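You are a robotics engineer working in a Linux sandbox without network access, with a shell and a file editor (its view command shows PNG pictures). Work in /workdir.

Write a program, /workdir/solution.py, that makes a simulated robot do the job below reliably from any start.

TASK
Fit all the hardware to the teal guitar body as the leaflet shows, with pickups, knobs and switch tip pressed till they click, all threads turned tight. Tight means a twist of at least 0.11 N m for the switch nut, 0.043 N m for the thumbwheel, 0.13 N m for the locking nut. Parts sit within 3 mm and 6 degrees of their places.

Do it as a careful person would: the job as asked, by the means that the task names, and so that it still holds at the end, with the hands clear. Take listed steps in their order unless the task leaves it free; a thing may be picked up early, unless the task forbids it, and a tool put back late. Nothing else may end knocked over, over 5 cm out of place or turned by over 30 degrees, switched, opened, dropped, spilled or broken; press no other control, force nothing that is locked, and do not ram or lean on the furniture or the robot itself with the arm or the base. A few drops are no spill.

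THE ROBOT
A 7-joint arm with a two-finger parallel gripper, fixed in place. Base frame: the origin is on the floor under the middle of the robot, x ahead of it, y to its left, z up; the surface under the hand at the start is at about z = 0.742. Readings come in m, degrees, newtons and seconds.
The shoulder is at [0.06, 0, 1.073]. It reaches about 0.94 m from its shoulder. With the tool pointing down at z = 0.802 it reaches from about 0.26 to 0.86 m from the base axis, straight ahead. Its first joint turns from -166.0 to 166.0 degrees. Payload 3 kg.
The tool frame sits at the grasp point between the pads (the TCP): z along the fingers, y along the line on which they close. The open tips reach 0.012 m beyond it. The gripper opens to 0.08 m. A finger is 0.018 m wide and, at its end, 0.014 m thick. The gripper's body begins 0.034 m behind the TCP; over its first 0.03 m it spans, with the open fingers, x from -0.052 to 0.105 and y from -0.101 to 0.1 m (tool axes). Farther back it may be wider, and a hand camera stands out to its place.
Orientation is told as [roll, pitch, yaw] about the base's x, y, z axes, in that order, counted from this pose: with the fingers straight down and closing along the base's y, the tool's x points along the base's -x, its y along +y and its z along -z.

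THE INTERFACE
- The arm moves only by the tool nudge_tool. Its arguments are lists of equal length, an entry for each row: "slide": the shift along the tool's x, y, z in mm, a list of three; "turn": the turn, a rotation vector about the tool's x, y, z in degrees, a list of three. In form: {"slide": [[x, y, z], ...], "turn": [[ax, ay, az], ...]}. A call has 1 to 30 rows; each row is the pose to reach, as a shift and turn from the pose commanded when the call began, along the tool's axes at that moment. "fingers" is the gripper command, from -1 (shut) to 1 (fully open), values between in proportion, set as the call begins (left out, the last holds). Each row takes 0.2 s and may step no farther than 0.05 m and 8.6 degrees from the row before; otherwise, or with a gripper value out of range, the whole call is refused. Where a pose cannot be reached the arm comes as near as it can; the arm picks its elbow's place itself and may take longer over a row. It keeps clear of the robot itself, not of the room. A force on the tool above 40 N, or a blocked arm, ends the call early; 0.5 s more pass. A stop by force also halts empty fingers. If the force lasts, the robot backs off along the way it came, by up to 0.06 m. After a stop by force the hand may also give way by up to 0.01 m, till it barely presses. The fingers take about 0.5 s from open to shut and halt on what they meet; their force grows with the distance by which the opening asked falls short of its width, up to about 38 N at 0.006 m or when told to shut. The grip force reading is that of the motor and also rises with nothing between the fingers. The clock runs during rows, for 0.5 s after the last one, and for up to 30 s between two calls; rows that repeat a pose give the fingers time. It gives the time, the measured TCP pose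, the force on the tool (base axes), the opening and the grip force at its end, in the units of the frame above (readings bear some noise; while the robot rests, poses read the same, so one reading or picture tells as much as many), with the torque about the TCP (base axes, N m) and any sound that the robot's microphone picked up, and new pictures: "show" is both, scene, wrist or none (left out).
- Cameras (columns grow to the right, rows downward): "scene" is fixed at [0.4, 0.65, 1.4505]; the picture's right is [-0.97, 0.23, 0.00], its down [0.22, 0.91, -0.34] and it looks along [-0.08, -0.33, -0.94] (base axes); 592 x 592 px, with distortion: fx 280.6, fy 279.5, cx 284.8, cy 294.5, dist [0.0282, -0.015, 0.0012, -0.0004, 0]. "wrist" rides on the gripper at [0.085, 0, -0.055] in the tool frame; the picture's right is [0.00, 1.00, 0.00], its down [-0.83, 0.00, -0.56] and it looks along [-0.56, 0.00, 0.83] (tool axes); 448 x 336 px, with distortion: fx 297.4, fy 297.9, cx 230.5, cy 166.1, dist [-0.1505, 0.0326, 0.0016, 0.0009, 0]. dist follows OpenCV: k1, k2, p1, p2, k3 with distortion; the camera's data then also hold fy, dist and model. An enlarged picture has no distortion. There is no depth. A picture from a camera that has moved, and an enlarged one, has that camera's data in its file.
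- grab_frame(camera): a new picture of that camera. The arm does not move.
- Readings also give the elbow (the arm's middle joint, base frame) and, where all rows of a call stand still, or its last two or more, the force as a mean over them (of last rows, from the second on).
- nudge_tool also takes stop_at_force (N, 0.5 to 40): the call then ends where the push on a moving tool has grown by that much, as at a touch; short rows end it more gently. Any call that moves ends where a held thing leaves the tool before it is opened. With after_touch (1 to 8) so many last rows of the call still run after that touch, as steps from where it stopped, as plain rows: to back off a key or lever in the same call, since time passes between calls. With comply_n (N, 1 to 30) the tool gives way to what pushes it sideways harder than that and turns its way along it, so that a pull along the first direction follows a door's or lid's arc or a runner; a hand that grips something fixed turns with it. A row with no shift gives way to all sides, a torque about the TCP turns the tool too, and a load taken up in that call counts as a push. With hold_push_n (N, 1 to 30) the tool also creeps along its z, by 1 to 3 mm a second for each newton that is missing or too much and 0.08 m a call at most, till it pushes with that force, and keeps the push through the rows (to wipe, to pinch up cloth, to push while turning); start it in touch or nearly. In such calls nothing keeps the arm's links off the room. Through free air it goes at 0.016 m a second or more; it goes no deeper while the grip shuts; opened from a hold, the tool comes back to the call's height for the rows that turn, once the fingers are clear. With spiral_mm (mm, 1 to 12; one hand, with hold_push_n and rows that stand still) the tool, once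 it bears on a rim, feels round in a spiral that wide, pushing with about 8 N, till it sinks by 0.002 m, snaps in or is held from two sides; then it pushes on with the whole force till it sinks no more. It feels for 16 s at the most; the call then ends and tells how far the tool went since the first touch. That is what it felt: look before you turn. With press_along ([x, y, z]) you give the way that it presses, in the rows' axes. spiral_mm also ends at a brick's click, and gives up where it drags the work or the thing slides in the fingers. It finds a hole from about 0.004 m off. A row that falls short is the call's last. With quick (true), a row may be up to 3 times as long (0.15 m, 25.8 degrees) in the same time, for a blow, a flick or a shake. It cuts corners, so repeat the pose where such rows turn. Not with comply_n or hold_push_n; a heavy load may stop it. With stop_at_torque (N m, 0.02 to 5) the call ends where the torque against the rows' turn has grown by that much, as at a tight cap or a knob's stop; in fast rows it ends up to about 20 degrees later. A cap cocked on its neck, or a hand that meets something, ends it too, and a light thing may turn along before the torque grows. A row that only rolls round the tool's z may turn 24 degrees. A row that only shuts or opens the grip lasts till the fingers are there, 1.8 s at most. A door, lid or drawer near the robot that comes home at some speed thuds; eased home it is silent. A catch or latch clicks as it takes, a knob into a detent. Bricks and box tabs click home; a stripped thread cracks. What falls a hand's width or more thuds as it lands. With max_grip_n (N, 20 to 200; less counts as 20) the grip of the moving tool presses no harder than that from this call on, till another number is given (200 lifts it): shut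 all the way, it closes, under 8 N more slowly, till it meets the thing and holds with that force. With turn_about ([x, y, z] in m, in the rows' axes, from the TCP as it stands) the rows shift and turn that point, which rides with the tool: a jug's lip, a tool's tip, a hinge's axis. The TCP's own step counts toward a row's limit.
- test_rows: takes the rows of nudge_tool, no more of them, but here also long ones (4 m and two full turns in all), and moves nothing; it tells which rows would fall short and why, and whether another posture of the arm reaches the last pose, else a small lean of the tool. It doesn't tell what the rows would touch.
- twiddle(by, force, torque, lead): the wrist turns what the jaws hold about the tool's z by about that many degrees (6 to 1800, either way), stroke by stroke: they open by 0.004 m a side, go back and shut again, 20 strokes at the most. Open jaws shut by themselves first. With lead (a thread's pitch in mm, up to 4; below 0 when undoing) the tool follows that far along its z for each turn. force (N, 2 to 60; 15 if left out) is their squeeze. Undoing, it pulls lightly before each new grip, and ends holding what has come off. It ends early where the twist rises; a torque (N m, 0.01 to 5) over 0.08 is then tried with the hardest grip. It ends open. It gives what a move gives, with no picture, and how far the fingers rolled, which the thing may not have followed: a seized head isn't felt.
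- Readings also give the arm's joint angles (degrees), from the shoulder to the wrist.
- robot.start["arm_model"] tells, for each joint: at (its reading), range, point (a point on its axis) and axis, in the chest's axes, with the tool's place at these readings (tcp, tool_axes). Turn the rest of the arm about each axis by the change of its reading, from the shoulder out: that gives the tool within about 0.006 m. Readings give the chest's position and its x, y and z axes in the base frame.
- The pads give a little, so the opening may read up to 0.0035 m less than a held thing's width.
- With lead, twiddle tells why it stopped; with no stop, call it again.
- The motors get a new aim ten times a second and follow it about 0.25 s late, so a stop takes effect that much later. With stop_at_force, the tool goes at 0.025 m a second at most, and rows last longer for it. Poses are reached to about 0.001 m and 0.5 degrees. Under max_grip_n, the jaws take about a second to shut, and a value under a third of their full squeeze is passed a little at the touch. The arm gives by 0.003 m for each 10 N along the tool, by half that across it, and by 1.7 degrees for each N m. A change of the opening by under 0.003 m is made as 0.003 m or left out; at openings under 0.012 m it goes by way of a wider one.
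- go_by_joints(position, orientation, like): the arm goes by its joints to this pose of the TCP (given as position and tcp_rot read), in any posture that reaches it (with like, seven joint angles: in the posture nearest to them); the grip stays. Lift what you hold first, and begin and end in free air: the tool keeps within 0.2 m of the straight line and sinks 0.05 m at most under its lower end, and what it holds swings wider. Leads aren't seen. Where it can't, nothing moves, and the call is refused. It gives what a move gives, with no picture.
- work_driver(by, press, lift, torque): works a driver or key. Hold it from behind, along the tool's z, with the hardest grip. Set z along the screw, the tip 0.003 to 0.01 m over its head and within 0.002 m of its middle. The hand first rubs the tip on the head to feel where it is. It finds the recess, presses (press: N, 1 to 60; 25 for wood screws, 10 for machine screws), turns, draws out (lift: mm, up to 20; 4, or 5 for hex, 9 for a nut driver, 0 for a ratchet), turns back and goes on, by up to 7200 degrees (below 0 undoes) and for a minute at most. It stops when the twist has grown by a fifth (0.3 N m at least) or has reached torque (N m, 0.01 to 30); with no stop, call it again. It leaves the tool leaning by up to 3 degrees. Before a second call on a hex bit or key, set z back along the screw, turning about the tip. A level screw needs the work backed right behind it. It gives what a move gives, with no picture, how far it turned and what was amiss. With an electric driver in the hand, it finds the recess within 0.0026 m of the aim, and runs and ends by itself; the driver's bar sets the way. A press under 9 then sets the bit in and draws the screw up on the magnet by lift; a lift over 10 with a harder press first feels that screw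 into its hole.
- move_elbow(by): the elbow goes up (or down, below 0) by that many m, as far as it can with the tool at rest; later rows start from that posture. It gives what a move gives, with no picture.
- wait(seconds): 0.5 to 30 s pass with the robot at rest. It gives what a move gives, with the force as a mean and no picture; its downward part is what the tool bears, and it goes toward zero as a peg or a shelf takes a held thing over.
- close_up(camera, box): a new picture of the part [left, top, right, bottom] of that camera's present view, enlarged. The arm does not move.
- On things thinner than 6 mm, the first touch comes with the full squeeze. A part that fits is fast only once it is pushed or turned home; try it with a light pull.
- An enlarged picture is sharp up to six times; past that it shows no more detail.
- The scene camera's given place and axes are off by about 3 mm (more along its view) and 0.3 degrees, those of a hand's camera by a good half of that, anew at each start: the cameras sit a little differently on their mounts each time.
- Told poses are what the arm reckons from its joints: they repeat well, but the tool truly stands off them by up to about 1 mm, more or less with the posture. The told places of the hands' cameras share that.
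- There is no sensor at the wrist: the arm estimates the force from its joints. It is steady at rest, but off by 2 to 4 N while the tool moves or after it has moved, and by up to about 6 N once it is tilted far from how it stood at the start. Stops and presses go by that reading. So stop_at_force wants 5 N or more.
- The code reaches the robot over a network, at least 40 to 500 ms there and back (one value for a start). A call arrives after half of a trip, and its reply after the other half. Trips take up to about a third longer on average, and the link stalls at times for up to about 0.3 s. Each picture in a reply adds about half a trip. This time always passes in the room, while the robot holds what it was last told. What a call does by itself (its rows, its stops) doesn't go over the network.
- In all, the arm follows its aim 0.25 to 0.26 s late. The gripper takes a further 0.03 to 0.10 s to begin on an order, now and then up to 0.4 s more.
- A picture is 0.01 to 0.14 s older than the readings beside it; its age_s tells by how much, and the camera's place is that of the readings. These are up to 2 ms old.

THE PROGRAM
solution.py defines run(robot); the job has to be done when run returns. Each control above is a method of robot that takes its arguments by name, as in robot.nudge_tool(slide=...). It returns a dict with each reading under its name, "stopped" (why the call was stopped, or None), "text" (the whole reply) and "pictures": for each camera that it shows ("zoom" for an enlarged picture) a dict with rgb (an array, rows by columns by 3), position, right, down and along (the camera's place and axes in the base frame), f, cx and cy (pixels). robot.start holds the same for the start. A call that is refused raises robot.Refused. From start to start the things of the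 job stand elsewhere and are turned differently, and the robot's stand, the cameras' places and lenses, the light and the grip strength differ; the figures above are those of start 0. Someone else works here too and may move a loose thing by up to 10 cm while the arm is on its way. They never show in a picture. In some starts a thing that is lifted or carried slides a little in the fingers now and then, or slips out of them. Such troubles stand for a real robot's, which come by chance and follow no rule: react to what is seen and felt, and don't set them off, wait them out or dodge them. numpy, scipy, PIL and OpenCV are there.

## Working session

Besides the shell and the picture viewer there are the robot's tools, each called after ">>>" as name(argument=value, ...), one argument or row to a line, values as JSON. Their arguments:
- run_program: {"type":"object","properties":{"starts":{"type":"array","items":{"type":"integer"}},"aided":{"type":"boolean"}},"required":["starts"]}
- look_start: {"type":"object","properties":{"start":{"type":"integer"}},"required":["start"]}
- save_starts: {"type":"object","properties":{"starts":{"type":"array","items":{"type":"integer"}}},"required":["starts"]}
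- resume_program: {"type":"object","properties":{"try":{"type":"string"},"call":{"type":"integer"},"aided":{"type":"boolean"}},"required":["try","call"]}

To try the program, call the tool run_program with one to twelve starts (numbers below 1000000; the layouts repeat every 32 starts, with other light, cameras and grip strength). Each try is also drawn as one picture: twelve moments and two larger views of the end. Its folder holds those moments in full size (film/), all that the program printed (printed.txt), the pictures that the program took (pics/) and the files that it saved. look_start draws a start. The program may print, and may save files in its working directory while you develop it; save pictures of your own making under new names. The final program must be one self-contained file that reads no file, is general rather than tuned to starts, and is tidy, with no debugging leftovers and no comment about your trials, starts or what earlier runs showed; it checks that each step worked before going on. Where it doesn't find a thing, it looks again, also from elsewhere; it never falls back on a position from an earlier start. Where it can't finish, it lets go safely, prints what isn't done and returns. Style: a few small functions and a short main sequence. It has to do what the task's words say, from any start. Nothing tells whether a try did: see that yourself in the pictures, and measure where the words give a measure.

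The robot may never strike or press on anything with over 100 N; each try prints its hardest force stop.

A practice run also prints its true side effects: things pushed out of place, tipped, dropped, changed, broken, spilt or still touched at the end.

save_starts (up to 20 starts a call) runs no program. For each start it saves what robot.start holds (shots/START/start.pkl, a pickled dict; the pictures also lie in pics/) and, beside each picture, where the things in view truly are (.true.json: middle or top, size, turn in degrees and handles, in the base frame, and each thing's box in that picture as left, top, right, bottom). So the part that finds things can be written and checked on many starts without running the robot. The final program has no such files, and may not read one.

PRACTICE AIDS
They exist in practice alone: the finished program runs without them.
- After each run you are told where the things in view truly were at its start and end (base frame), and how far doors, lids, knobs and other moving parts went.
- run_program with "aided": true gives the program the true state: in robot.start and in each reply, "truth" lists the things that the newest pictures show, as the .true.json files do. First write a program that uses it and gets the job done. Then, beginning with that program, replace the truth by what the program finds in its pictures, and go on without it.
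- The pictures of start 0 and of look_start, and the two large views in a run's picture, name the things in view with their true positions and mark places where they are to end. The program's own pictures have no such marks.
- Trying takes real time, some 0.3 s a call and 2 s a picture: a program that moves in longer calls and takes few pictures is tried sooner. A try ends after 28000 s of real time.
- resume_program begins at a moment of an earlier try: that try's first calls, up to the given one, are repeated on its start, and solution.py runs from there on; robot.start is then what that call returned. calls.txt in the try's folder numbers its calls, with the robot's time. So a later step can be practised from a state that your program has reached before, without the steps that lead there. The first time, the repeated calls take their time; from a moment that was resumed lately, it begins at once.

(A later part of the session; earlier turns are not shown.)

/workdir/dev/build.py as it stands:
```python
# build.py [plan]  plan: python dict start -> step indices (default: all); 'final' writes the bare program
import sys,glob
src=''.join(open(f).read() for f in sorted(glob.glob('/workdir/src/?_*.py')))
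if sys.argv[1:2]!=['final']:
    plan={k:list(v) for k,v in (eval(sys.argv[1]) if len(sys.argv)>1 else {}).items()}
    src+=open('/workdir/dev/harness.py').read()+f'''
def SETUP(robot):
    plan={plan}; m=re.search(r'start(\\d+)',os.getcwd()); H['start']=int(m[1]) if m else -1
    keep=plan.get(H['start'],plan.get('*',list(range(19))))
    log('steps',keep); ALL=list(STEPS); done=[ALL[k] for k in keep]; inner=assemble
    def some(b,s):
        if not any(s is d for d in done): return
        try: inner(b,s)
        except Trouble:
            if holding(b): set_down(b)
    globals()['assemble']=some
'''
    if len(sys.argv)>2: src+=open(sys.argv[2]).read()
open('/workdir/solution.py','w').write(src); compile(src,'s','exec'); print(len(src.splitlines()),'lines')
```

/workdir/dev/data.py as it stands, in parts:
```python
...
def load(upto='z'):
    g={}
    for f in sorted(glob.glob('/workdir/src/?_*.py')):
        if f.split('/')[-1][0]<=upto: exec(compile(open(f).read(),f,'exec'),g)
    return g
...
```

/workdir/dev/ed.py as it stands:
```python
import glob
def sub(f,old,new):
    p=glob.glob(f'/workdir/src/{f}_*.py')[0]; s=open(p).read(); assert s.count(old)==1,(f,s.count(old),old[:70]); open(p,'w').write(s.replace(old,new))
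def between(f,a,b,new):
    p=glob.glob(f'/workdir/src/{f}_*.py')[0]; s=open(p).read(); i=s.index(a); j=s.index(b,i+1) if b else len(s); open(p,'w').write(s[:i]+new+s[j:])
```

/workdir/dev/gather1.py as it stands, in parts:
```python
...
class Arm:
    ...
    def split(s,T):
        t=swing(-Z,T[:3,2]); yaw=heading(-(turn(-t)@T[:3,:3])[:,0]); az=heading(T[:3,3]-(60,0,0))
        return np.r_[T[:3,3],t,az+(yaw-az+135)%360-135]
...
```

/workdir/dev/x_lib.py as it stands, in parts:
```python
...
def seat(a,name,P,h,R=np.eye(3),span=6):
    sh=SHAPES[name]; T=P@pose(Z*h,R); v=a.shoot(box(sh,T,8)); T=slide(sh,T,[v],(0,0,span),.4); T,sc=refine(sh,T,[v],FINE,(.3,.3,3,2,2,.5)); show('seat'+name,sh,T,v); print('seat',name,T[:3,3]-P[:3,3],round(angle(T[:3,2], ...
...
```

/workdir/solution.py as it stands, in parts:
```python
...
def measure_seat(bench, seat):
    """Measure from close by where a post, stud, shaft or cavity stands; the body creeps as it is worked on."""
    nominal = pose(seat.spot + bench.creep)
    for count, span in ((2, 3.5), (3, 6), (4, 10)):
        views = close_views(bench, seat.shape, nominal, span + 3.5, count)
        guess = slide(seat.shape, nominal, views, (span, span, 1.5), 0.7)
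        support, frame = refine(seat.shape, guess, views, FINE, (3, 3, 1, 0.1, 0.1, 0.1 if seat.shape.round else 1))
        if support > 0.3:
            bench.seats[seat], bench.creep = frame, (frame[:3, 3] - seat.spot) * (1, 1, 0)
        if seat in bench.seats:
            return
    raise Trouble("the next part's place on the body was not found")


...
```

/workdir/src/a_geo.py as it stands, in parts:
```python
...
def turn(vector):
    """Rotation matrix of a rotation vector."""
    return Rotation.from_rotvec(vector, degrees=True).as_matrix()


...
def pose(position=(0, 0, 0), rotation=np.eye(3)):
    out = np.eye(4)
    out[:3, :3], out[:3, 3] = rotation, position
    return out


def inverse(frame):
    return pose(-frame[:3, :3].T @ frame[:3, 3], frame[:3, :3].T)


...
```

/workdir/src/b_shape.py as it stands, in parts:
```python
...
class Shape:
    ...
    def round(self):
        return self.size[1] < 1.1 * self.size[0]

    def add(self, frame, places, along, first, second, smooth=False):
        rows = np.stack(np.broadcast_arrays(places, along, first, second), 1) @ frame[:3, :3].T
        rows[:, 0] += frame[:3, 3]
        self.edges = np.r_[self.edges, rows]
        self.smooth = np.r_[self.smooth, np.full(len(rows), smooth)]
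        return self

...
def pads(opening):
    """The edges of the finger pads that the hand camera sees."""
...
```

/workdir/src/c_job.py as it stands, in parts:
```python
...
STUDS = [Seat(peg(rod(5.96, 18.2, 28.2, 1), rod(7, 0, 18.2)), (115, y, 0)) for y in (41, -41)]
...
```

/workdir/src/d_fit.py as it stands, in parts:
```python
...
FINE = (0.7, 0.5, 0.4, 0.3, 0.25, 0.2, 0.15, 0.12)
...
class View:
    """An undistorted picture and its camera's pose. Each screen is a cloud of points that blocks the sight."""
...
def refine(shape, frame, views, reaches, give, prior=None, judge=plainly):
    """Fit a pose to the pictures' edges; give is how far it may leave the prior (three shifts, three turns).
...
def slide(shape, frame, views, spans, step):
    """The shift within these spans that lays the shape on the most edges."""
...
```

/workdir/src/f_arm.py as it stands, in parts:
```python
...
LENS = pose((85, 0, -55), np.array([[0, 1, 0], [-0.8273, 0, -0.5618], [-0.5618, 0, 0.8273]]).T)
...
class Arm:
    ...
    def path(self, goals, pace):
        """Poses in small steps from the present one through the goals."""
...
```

View /workdir/v/a.png

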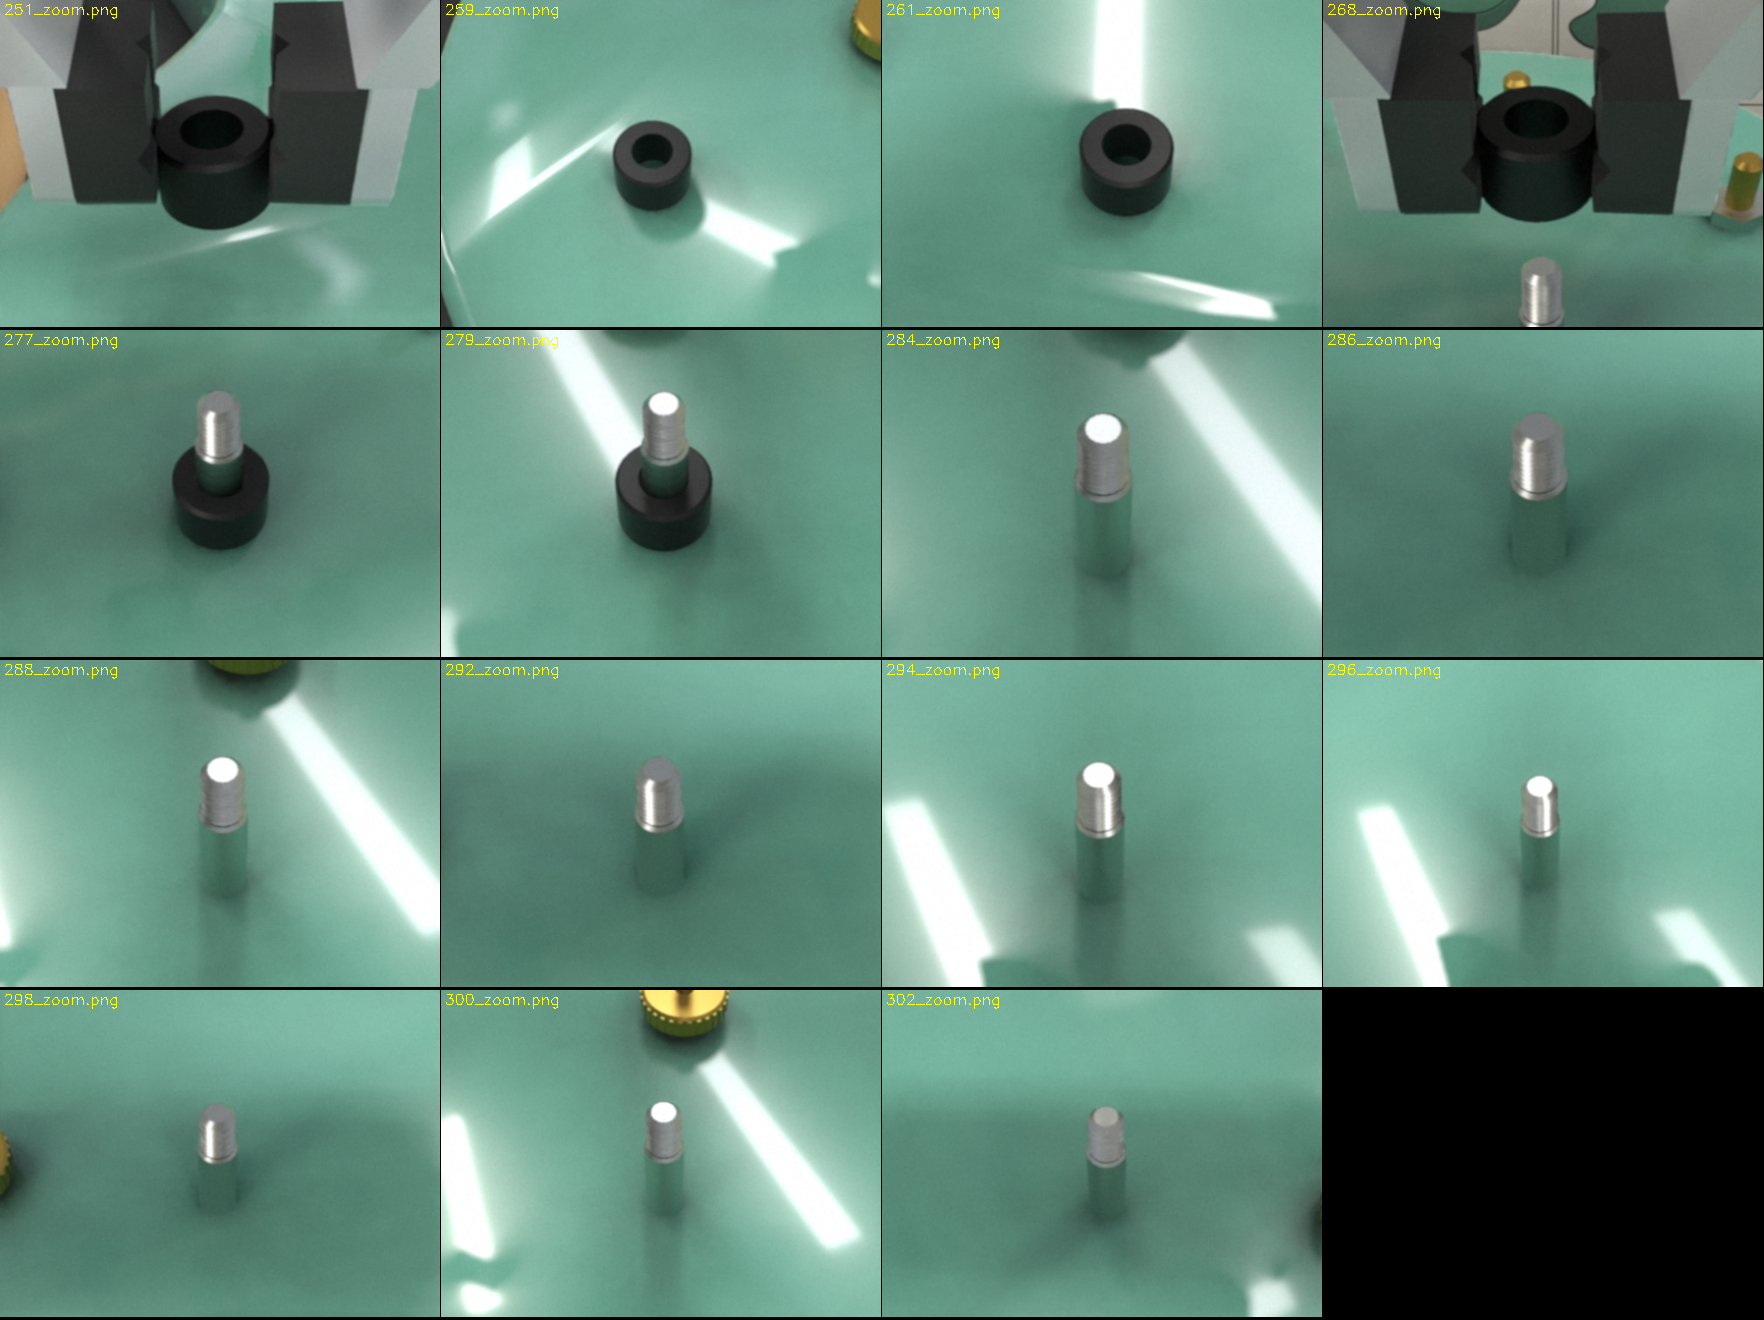

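```bash
cd /workdir/dev; cat > t49.py <<'E'
from bi import *
import json
def V(n):
    j=json.load(open(f'/workdir/runs/036_start337/pics/{n}_zoom.json')); rgb=cv2.imread(f'/workdir/runs/036_start337/pics/{n}_zoom.png')[...,::-1].copy()
    return View(dict(rgb=rgb,f=j['f'],cx=j['cx'],cy=j['cy']),inverse(O)@pose(np.array(j['position'])*1000,np.c_[j['right'],j['down'],j['along']]))
O=pose((358.7,370.8,783.5),turn(Z*-45)); seat=STUDS[1]
for ns,span in (((284,286),6),((288,292,294),6),((296,298,300,302),10)):
    views=[V(n) for n in ns]; r=[]
    for off in ((0,0,0),(0,16,0),(16,0,0),(-14,-14,0)):
        guess=slide(seat.shape,pose(np.add(seat.spot,off)),views,(span,span,4.5 if not any(off) else 1.5),.7)
        s,f=refine(seat.shape,guess,views,FINE,(3,3,1,.1,.1,.1)); r.append((round(s,2),(f[:3,3]-seat.spot).round(1).tolist()))
    print(r)
S={}
for f in glob.glob('/workdir/runs/02[36]_start*/log.txt')+glob.glob('/workdir/runs/032_start*/log.txt'):
    for m in re.finditer(r'measure_seat -> \((.*?)\) off \[(.*?)\] yaw \S+ \[(.*?)\]',open(f).read()): S.setdefault(m[1],[]).append(eval('['+m[3]+']'))
for k,v in S.items(): print(k,len(v),sorted(v)[:6])
print('body',sorted(float(m) for f in glob.glob('/workdir/runs/02[36]_start*/log.txt')+glob.glob('/workdir/runs/032_start*/log.txt') for m in re.findall(r'find_body -> .*support (\S+)',open(f).read()))[:8])
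E
timeout 100 python3 t49.py; python3 - <<'E'
import cv2,numpy as np,glob
I=[]
for s in (321,345,327,331,334,342,343,346,347,350,332):
    f=sorted(glob.glob(f'/workdir/runs/036_start{s}/film/*'))[-1]; a=cv2.imread(f); I.append(a)
print(I[0].shape)
a=cv2.imread('/workdir/runs/036_start321/film.png'); print(a.shape)
E
```

```text
[(0.18, [-1.5, -0.8, -2.0]), (0.06, [-2.3, 10.3, -0.5]), (0.04, [12.1, -1.1, -1.0]), (0.03, [-9.2, -7.6, -2.0])]
[(0.11, [-1.4, -1.4, -3.7]), (0.06, [-2.4, 9.5, 0.6]), (0.05, [11.0, -1.6, -2.0]), (0.02, [-8.2, -7.9, 1.5])]
[(0.11, [1.0, 1.8, -4.0]), (0.07, [0.8, 6.1, 1.3]), (0.06, [8.4, -1.6, 0.7]), (0.04, [-5.7, -4.5, -2.5])]
66, 37, 0 60 [[0.44], [0.45], [0.45], [0.47], [0.49], [0.5]]
66, -37, 0 60 [[0.45], [0.46], [0.46], [0.48], [0.48], [0.49]]
115, 41, 0 39 [[0.32], [0.33], [0.34], [0.36], [0.36], [0.37]]
115, -41, 0 40 [[0.3], [0.3], [0.31], [0.31], [0.31], [0.31]]
15.3, 0, 0 61 [[0.54], [0.54], [0.56], [0.56], [0.57], [0.58]]
-74.7, 0, 0 62 [[0.46], [0.47], [0.48], [0.48], [0.48], [0.49]]
-128.8, -88, 0 71 [[0.34], [0.34], [0.35], [0.35], [0.36], [0.37]]
11.1, 87.7, 0 35 [[0.58], [0.58], [0.59], [0.6], [0.6], [0.61]]
108.9, 112.7, 0 35 [[0.52], [0.53], [0.55], [0.56], [0.56], [0.6]]
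57, 109.7, 0 35 [[0.58], [0.58], [0.59], [0.59], [0.59], [0.6]]
154.8, 85.8, 0 35 [[0.35], [0.59], [0.6], [0.6], [0.61], [0.61]]
body [0.23, 0.47, 0.5, 0.61, 0.61, 0.72, 0.72, 0.73]
(400, 640, 3)
(1000, 1280, 3)
```

```bash
cd /workdir/dev; cat > t49.py <<'E'
from bi import *
import json
D='/workdir/runs/036_start337/pics/'
def pic(n):
    j=json.load(open(f'{D}{n}_zoom.json')); return dict(rgb=cv2.imread(f'{D}{n}_zoom.png')[...,::-1].copy(),f=j['f'],cx=j['cx'],cy=j['cy']),pose(np.array(j['position'])*1000,np.c_[j['right'],j['down'],j['along']])
first=[os.path.basename(f).split('_')[0] for f in sorted(glob.glob(D+'*_zoom.json'))][:2]
shape=pads(79.9); views=[View(pic(n)[0],LENS) for n in first]
s,f=refine(shape,slide(shape,pose(),views,(7,7,7),1.0),views,(1,0.8)+FINE,(3,3,3,.02,.02,.02),pose()); mount=inverse(f)@LENS; print('mount',s,f[:3,3])
O=pose((358.7,370.8,783.5),turn(Z*-45)); seat=STUDS[1]
def V(n): p,c=pic(n); return View(p,inverse(O)@c@inverse(LENS)@mount)
for ns,span in (((284,286),6),((288,292,294),6),((296,298,300,302),10)):
    views=[V(n) for n in ns]; r=[]
    for off in ((0,0,0),(0,16,0),(16,0,0),(-14,-14,0)):
        guess=slide(seat.shape,pose(np.add(seat.spot,off)),views,(span,span,1.5),.7)
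        s,f=refine(seat.shape,guess,views,FINE,(3,3,1,.1,.1,.1)); r.append((round(s,3),(f[:3,3]-seat.spot).round(1).tolist()))
    print(r)
E
timeout 100 python3 t49.py; grep -h -o -E "find_body -> .* support [0-9.]+" ../runs/0{23,26,32}_start*/log.txt | awk '{print $NF}' | sort | head -6 | tr '\n' ' '; grep -h "measure_seat -> (115\|measure_seat -> (-128" ../runs/0{23,26,32}_start*/log.txt | grep -E "\[[0-9.]+, " | cut -c1-120; python3 - <<'E'
import cv2,numpy as np,glob
I=[]
for s in (321,345,327,331,334,342,343,346,347,350,332):
    F=sorted(glob.glob(f'/workdir/runs/036_start{s}/film.png')); a=cv2.imread(F[0]); I.append(cv2.putText(a[600:,:640].copy(),str(s),(5,390),0,1,(0,255,255),2))
I.append(I[0]*0); cv2.imwrite('/workdir/v/a.png',np.vstack([np.hstack(I[k:k+3]) for k in range(0,12,3)]))
E
```

```text
mount 0.6778014979660429 [ 2.07  1.52 -0.42]
[(0.272, [-0.3, 0.2, 0.9]), (0.057, [-0.7, 12.1, -0.4]), (0.039, [11.2, 0.4, 0.7]), (0.021, [-7.6, -6.5, 0.9])]
[(0.286, [-0.5, 0.3, 0.9]), (0.034, [-0.8, 12.4, -0.7]), (0.058, [9.8, 0.5, -1.6]), (0.001, [-19.5, -15.7, -1.4])]
[(0.294, [-0.3, 0.4, 0.8]), (0.074, [-0.6, 7.5, 1.3]), (0.072, [6.4, 0.4, 0.3]), (0.037, [-6.9, -5.4, 0.2])]
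0.23 0.47 0.50 0.61 0.61 0.72 
```

View /workdir/v/a.png

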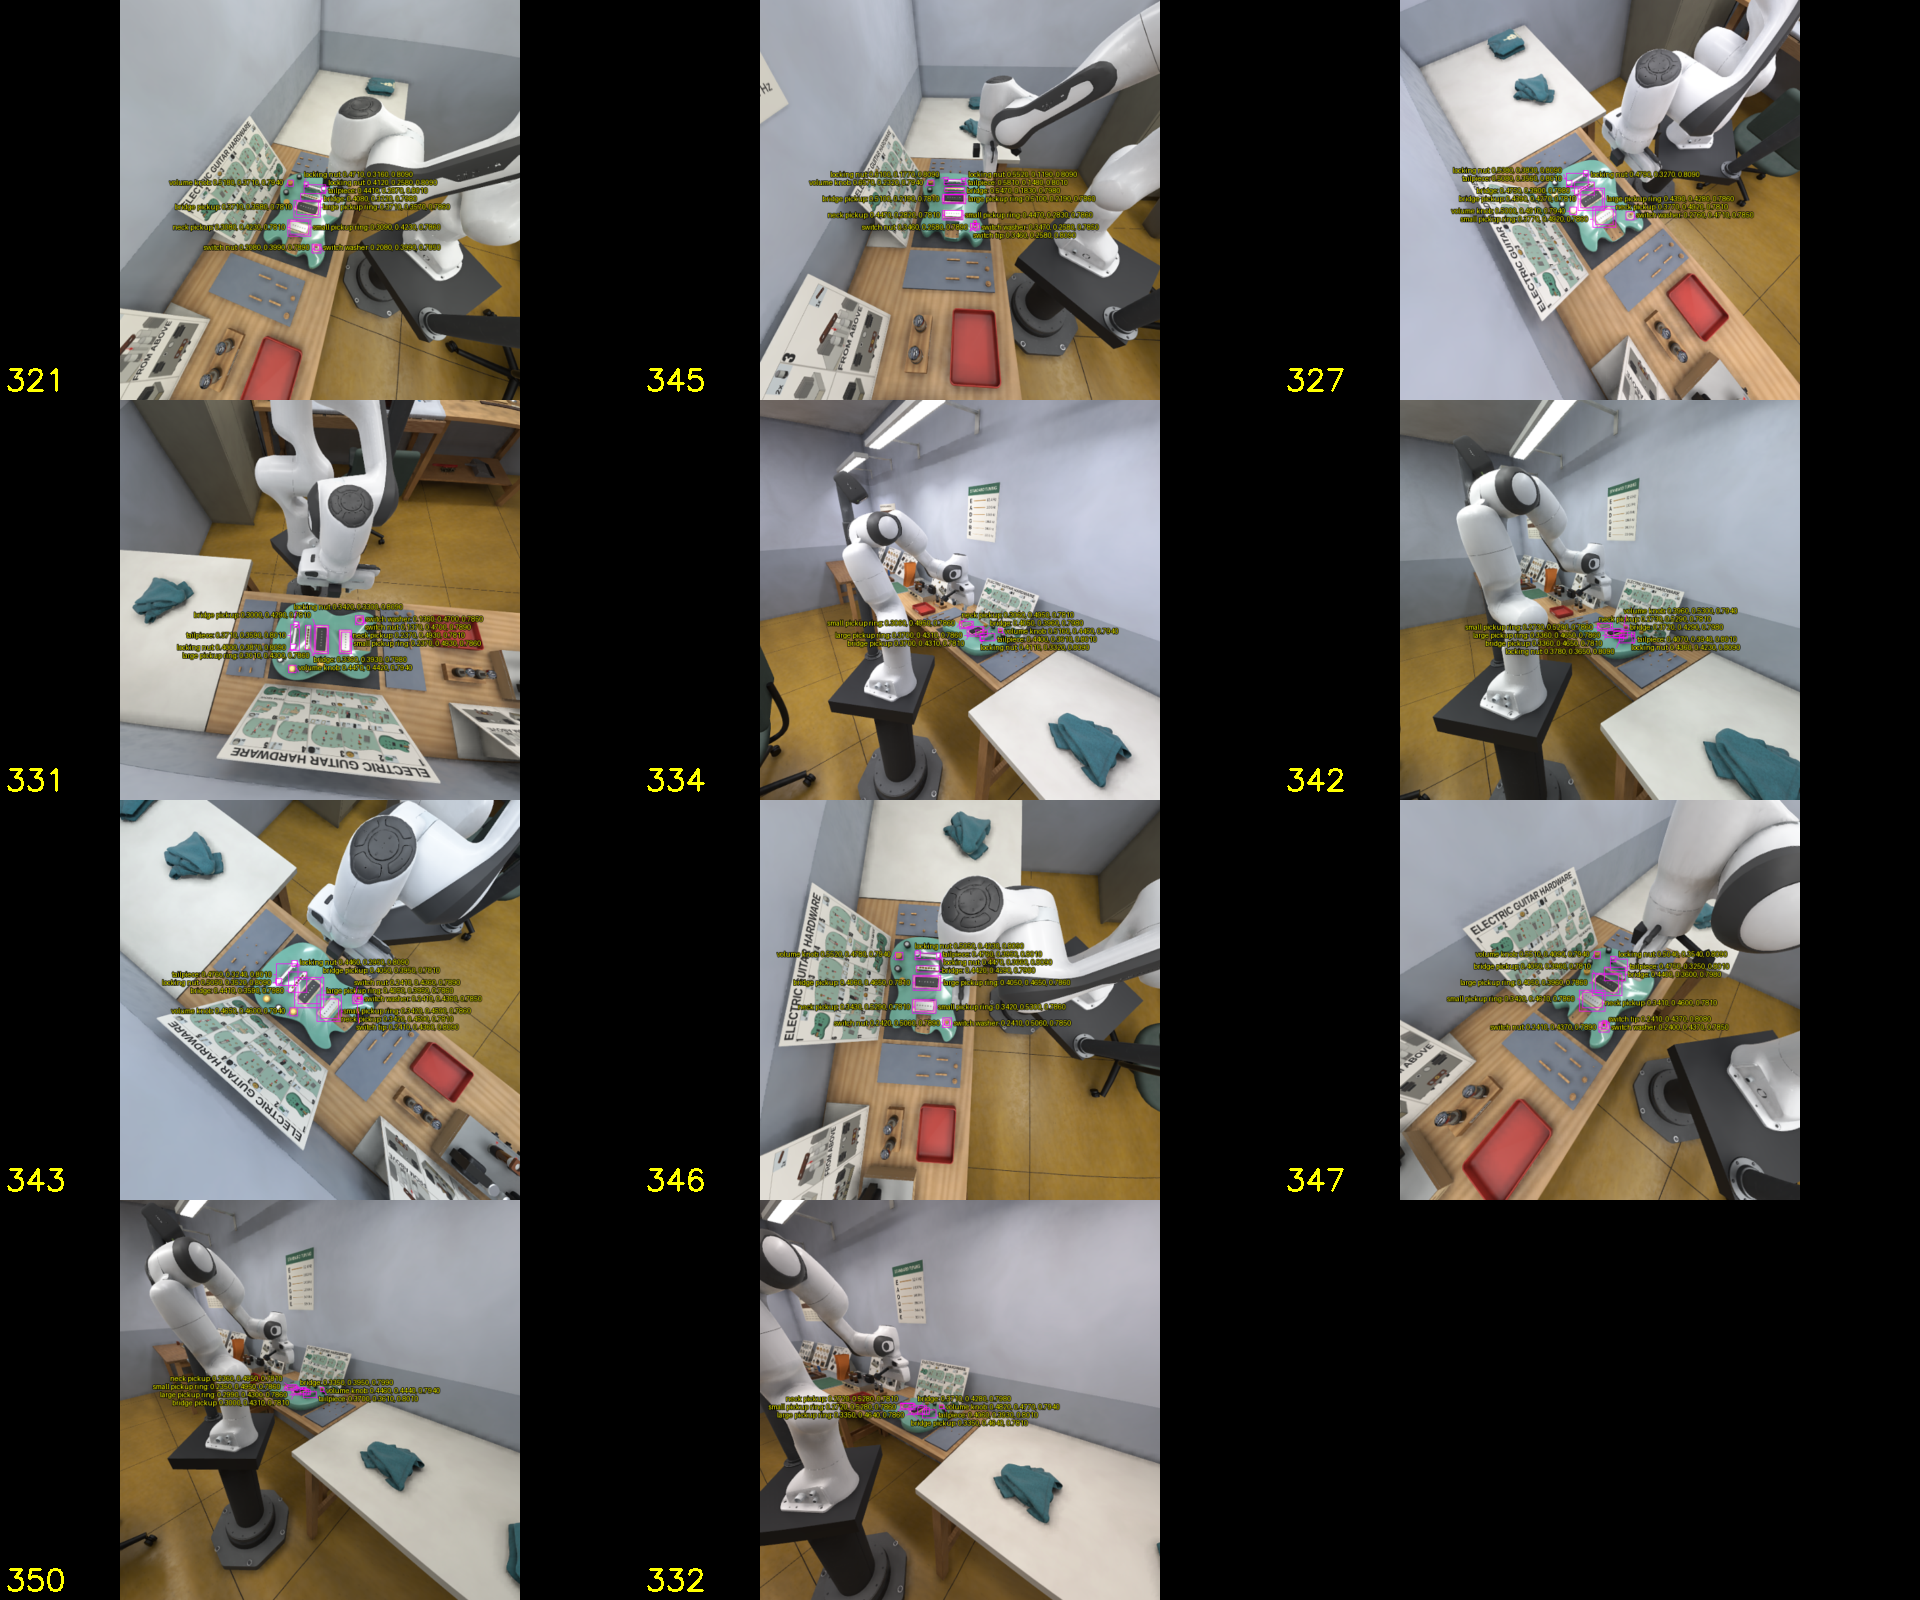

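```bash
cd /workdir/dev; cat > p63.py <<'E'
from ed import *
sub('h','for count, span in ((2, 3.5), (3, 6), (4, 10)):','for count, span, enough in ((2, 3.5, 0.3), (3, 6, 0.22), (4, 10, 0.16)):')
sub('h','''        if support > 0.3:
            bench.seats[seat]''','''        if support > enough:
            bench.seats[seat]''')
E
python3 p63.py; python3 build.py final; diff old/final036.py ../solution.py; cp ../solution.py old/final037.py
```

```text
1739 lines
1132c1132
<     for count, span in ((2, 3.5), (3, 6), (4, 10)):
---
>     for count, span, enough in ((2, 3.5, 0.3), (3, 6, 0.22), (4, 10, 0.16)):
1136c1136
<         if support > 0.3:
---
>         if support > enough:
```

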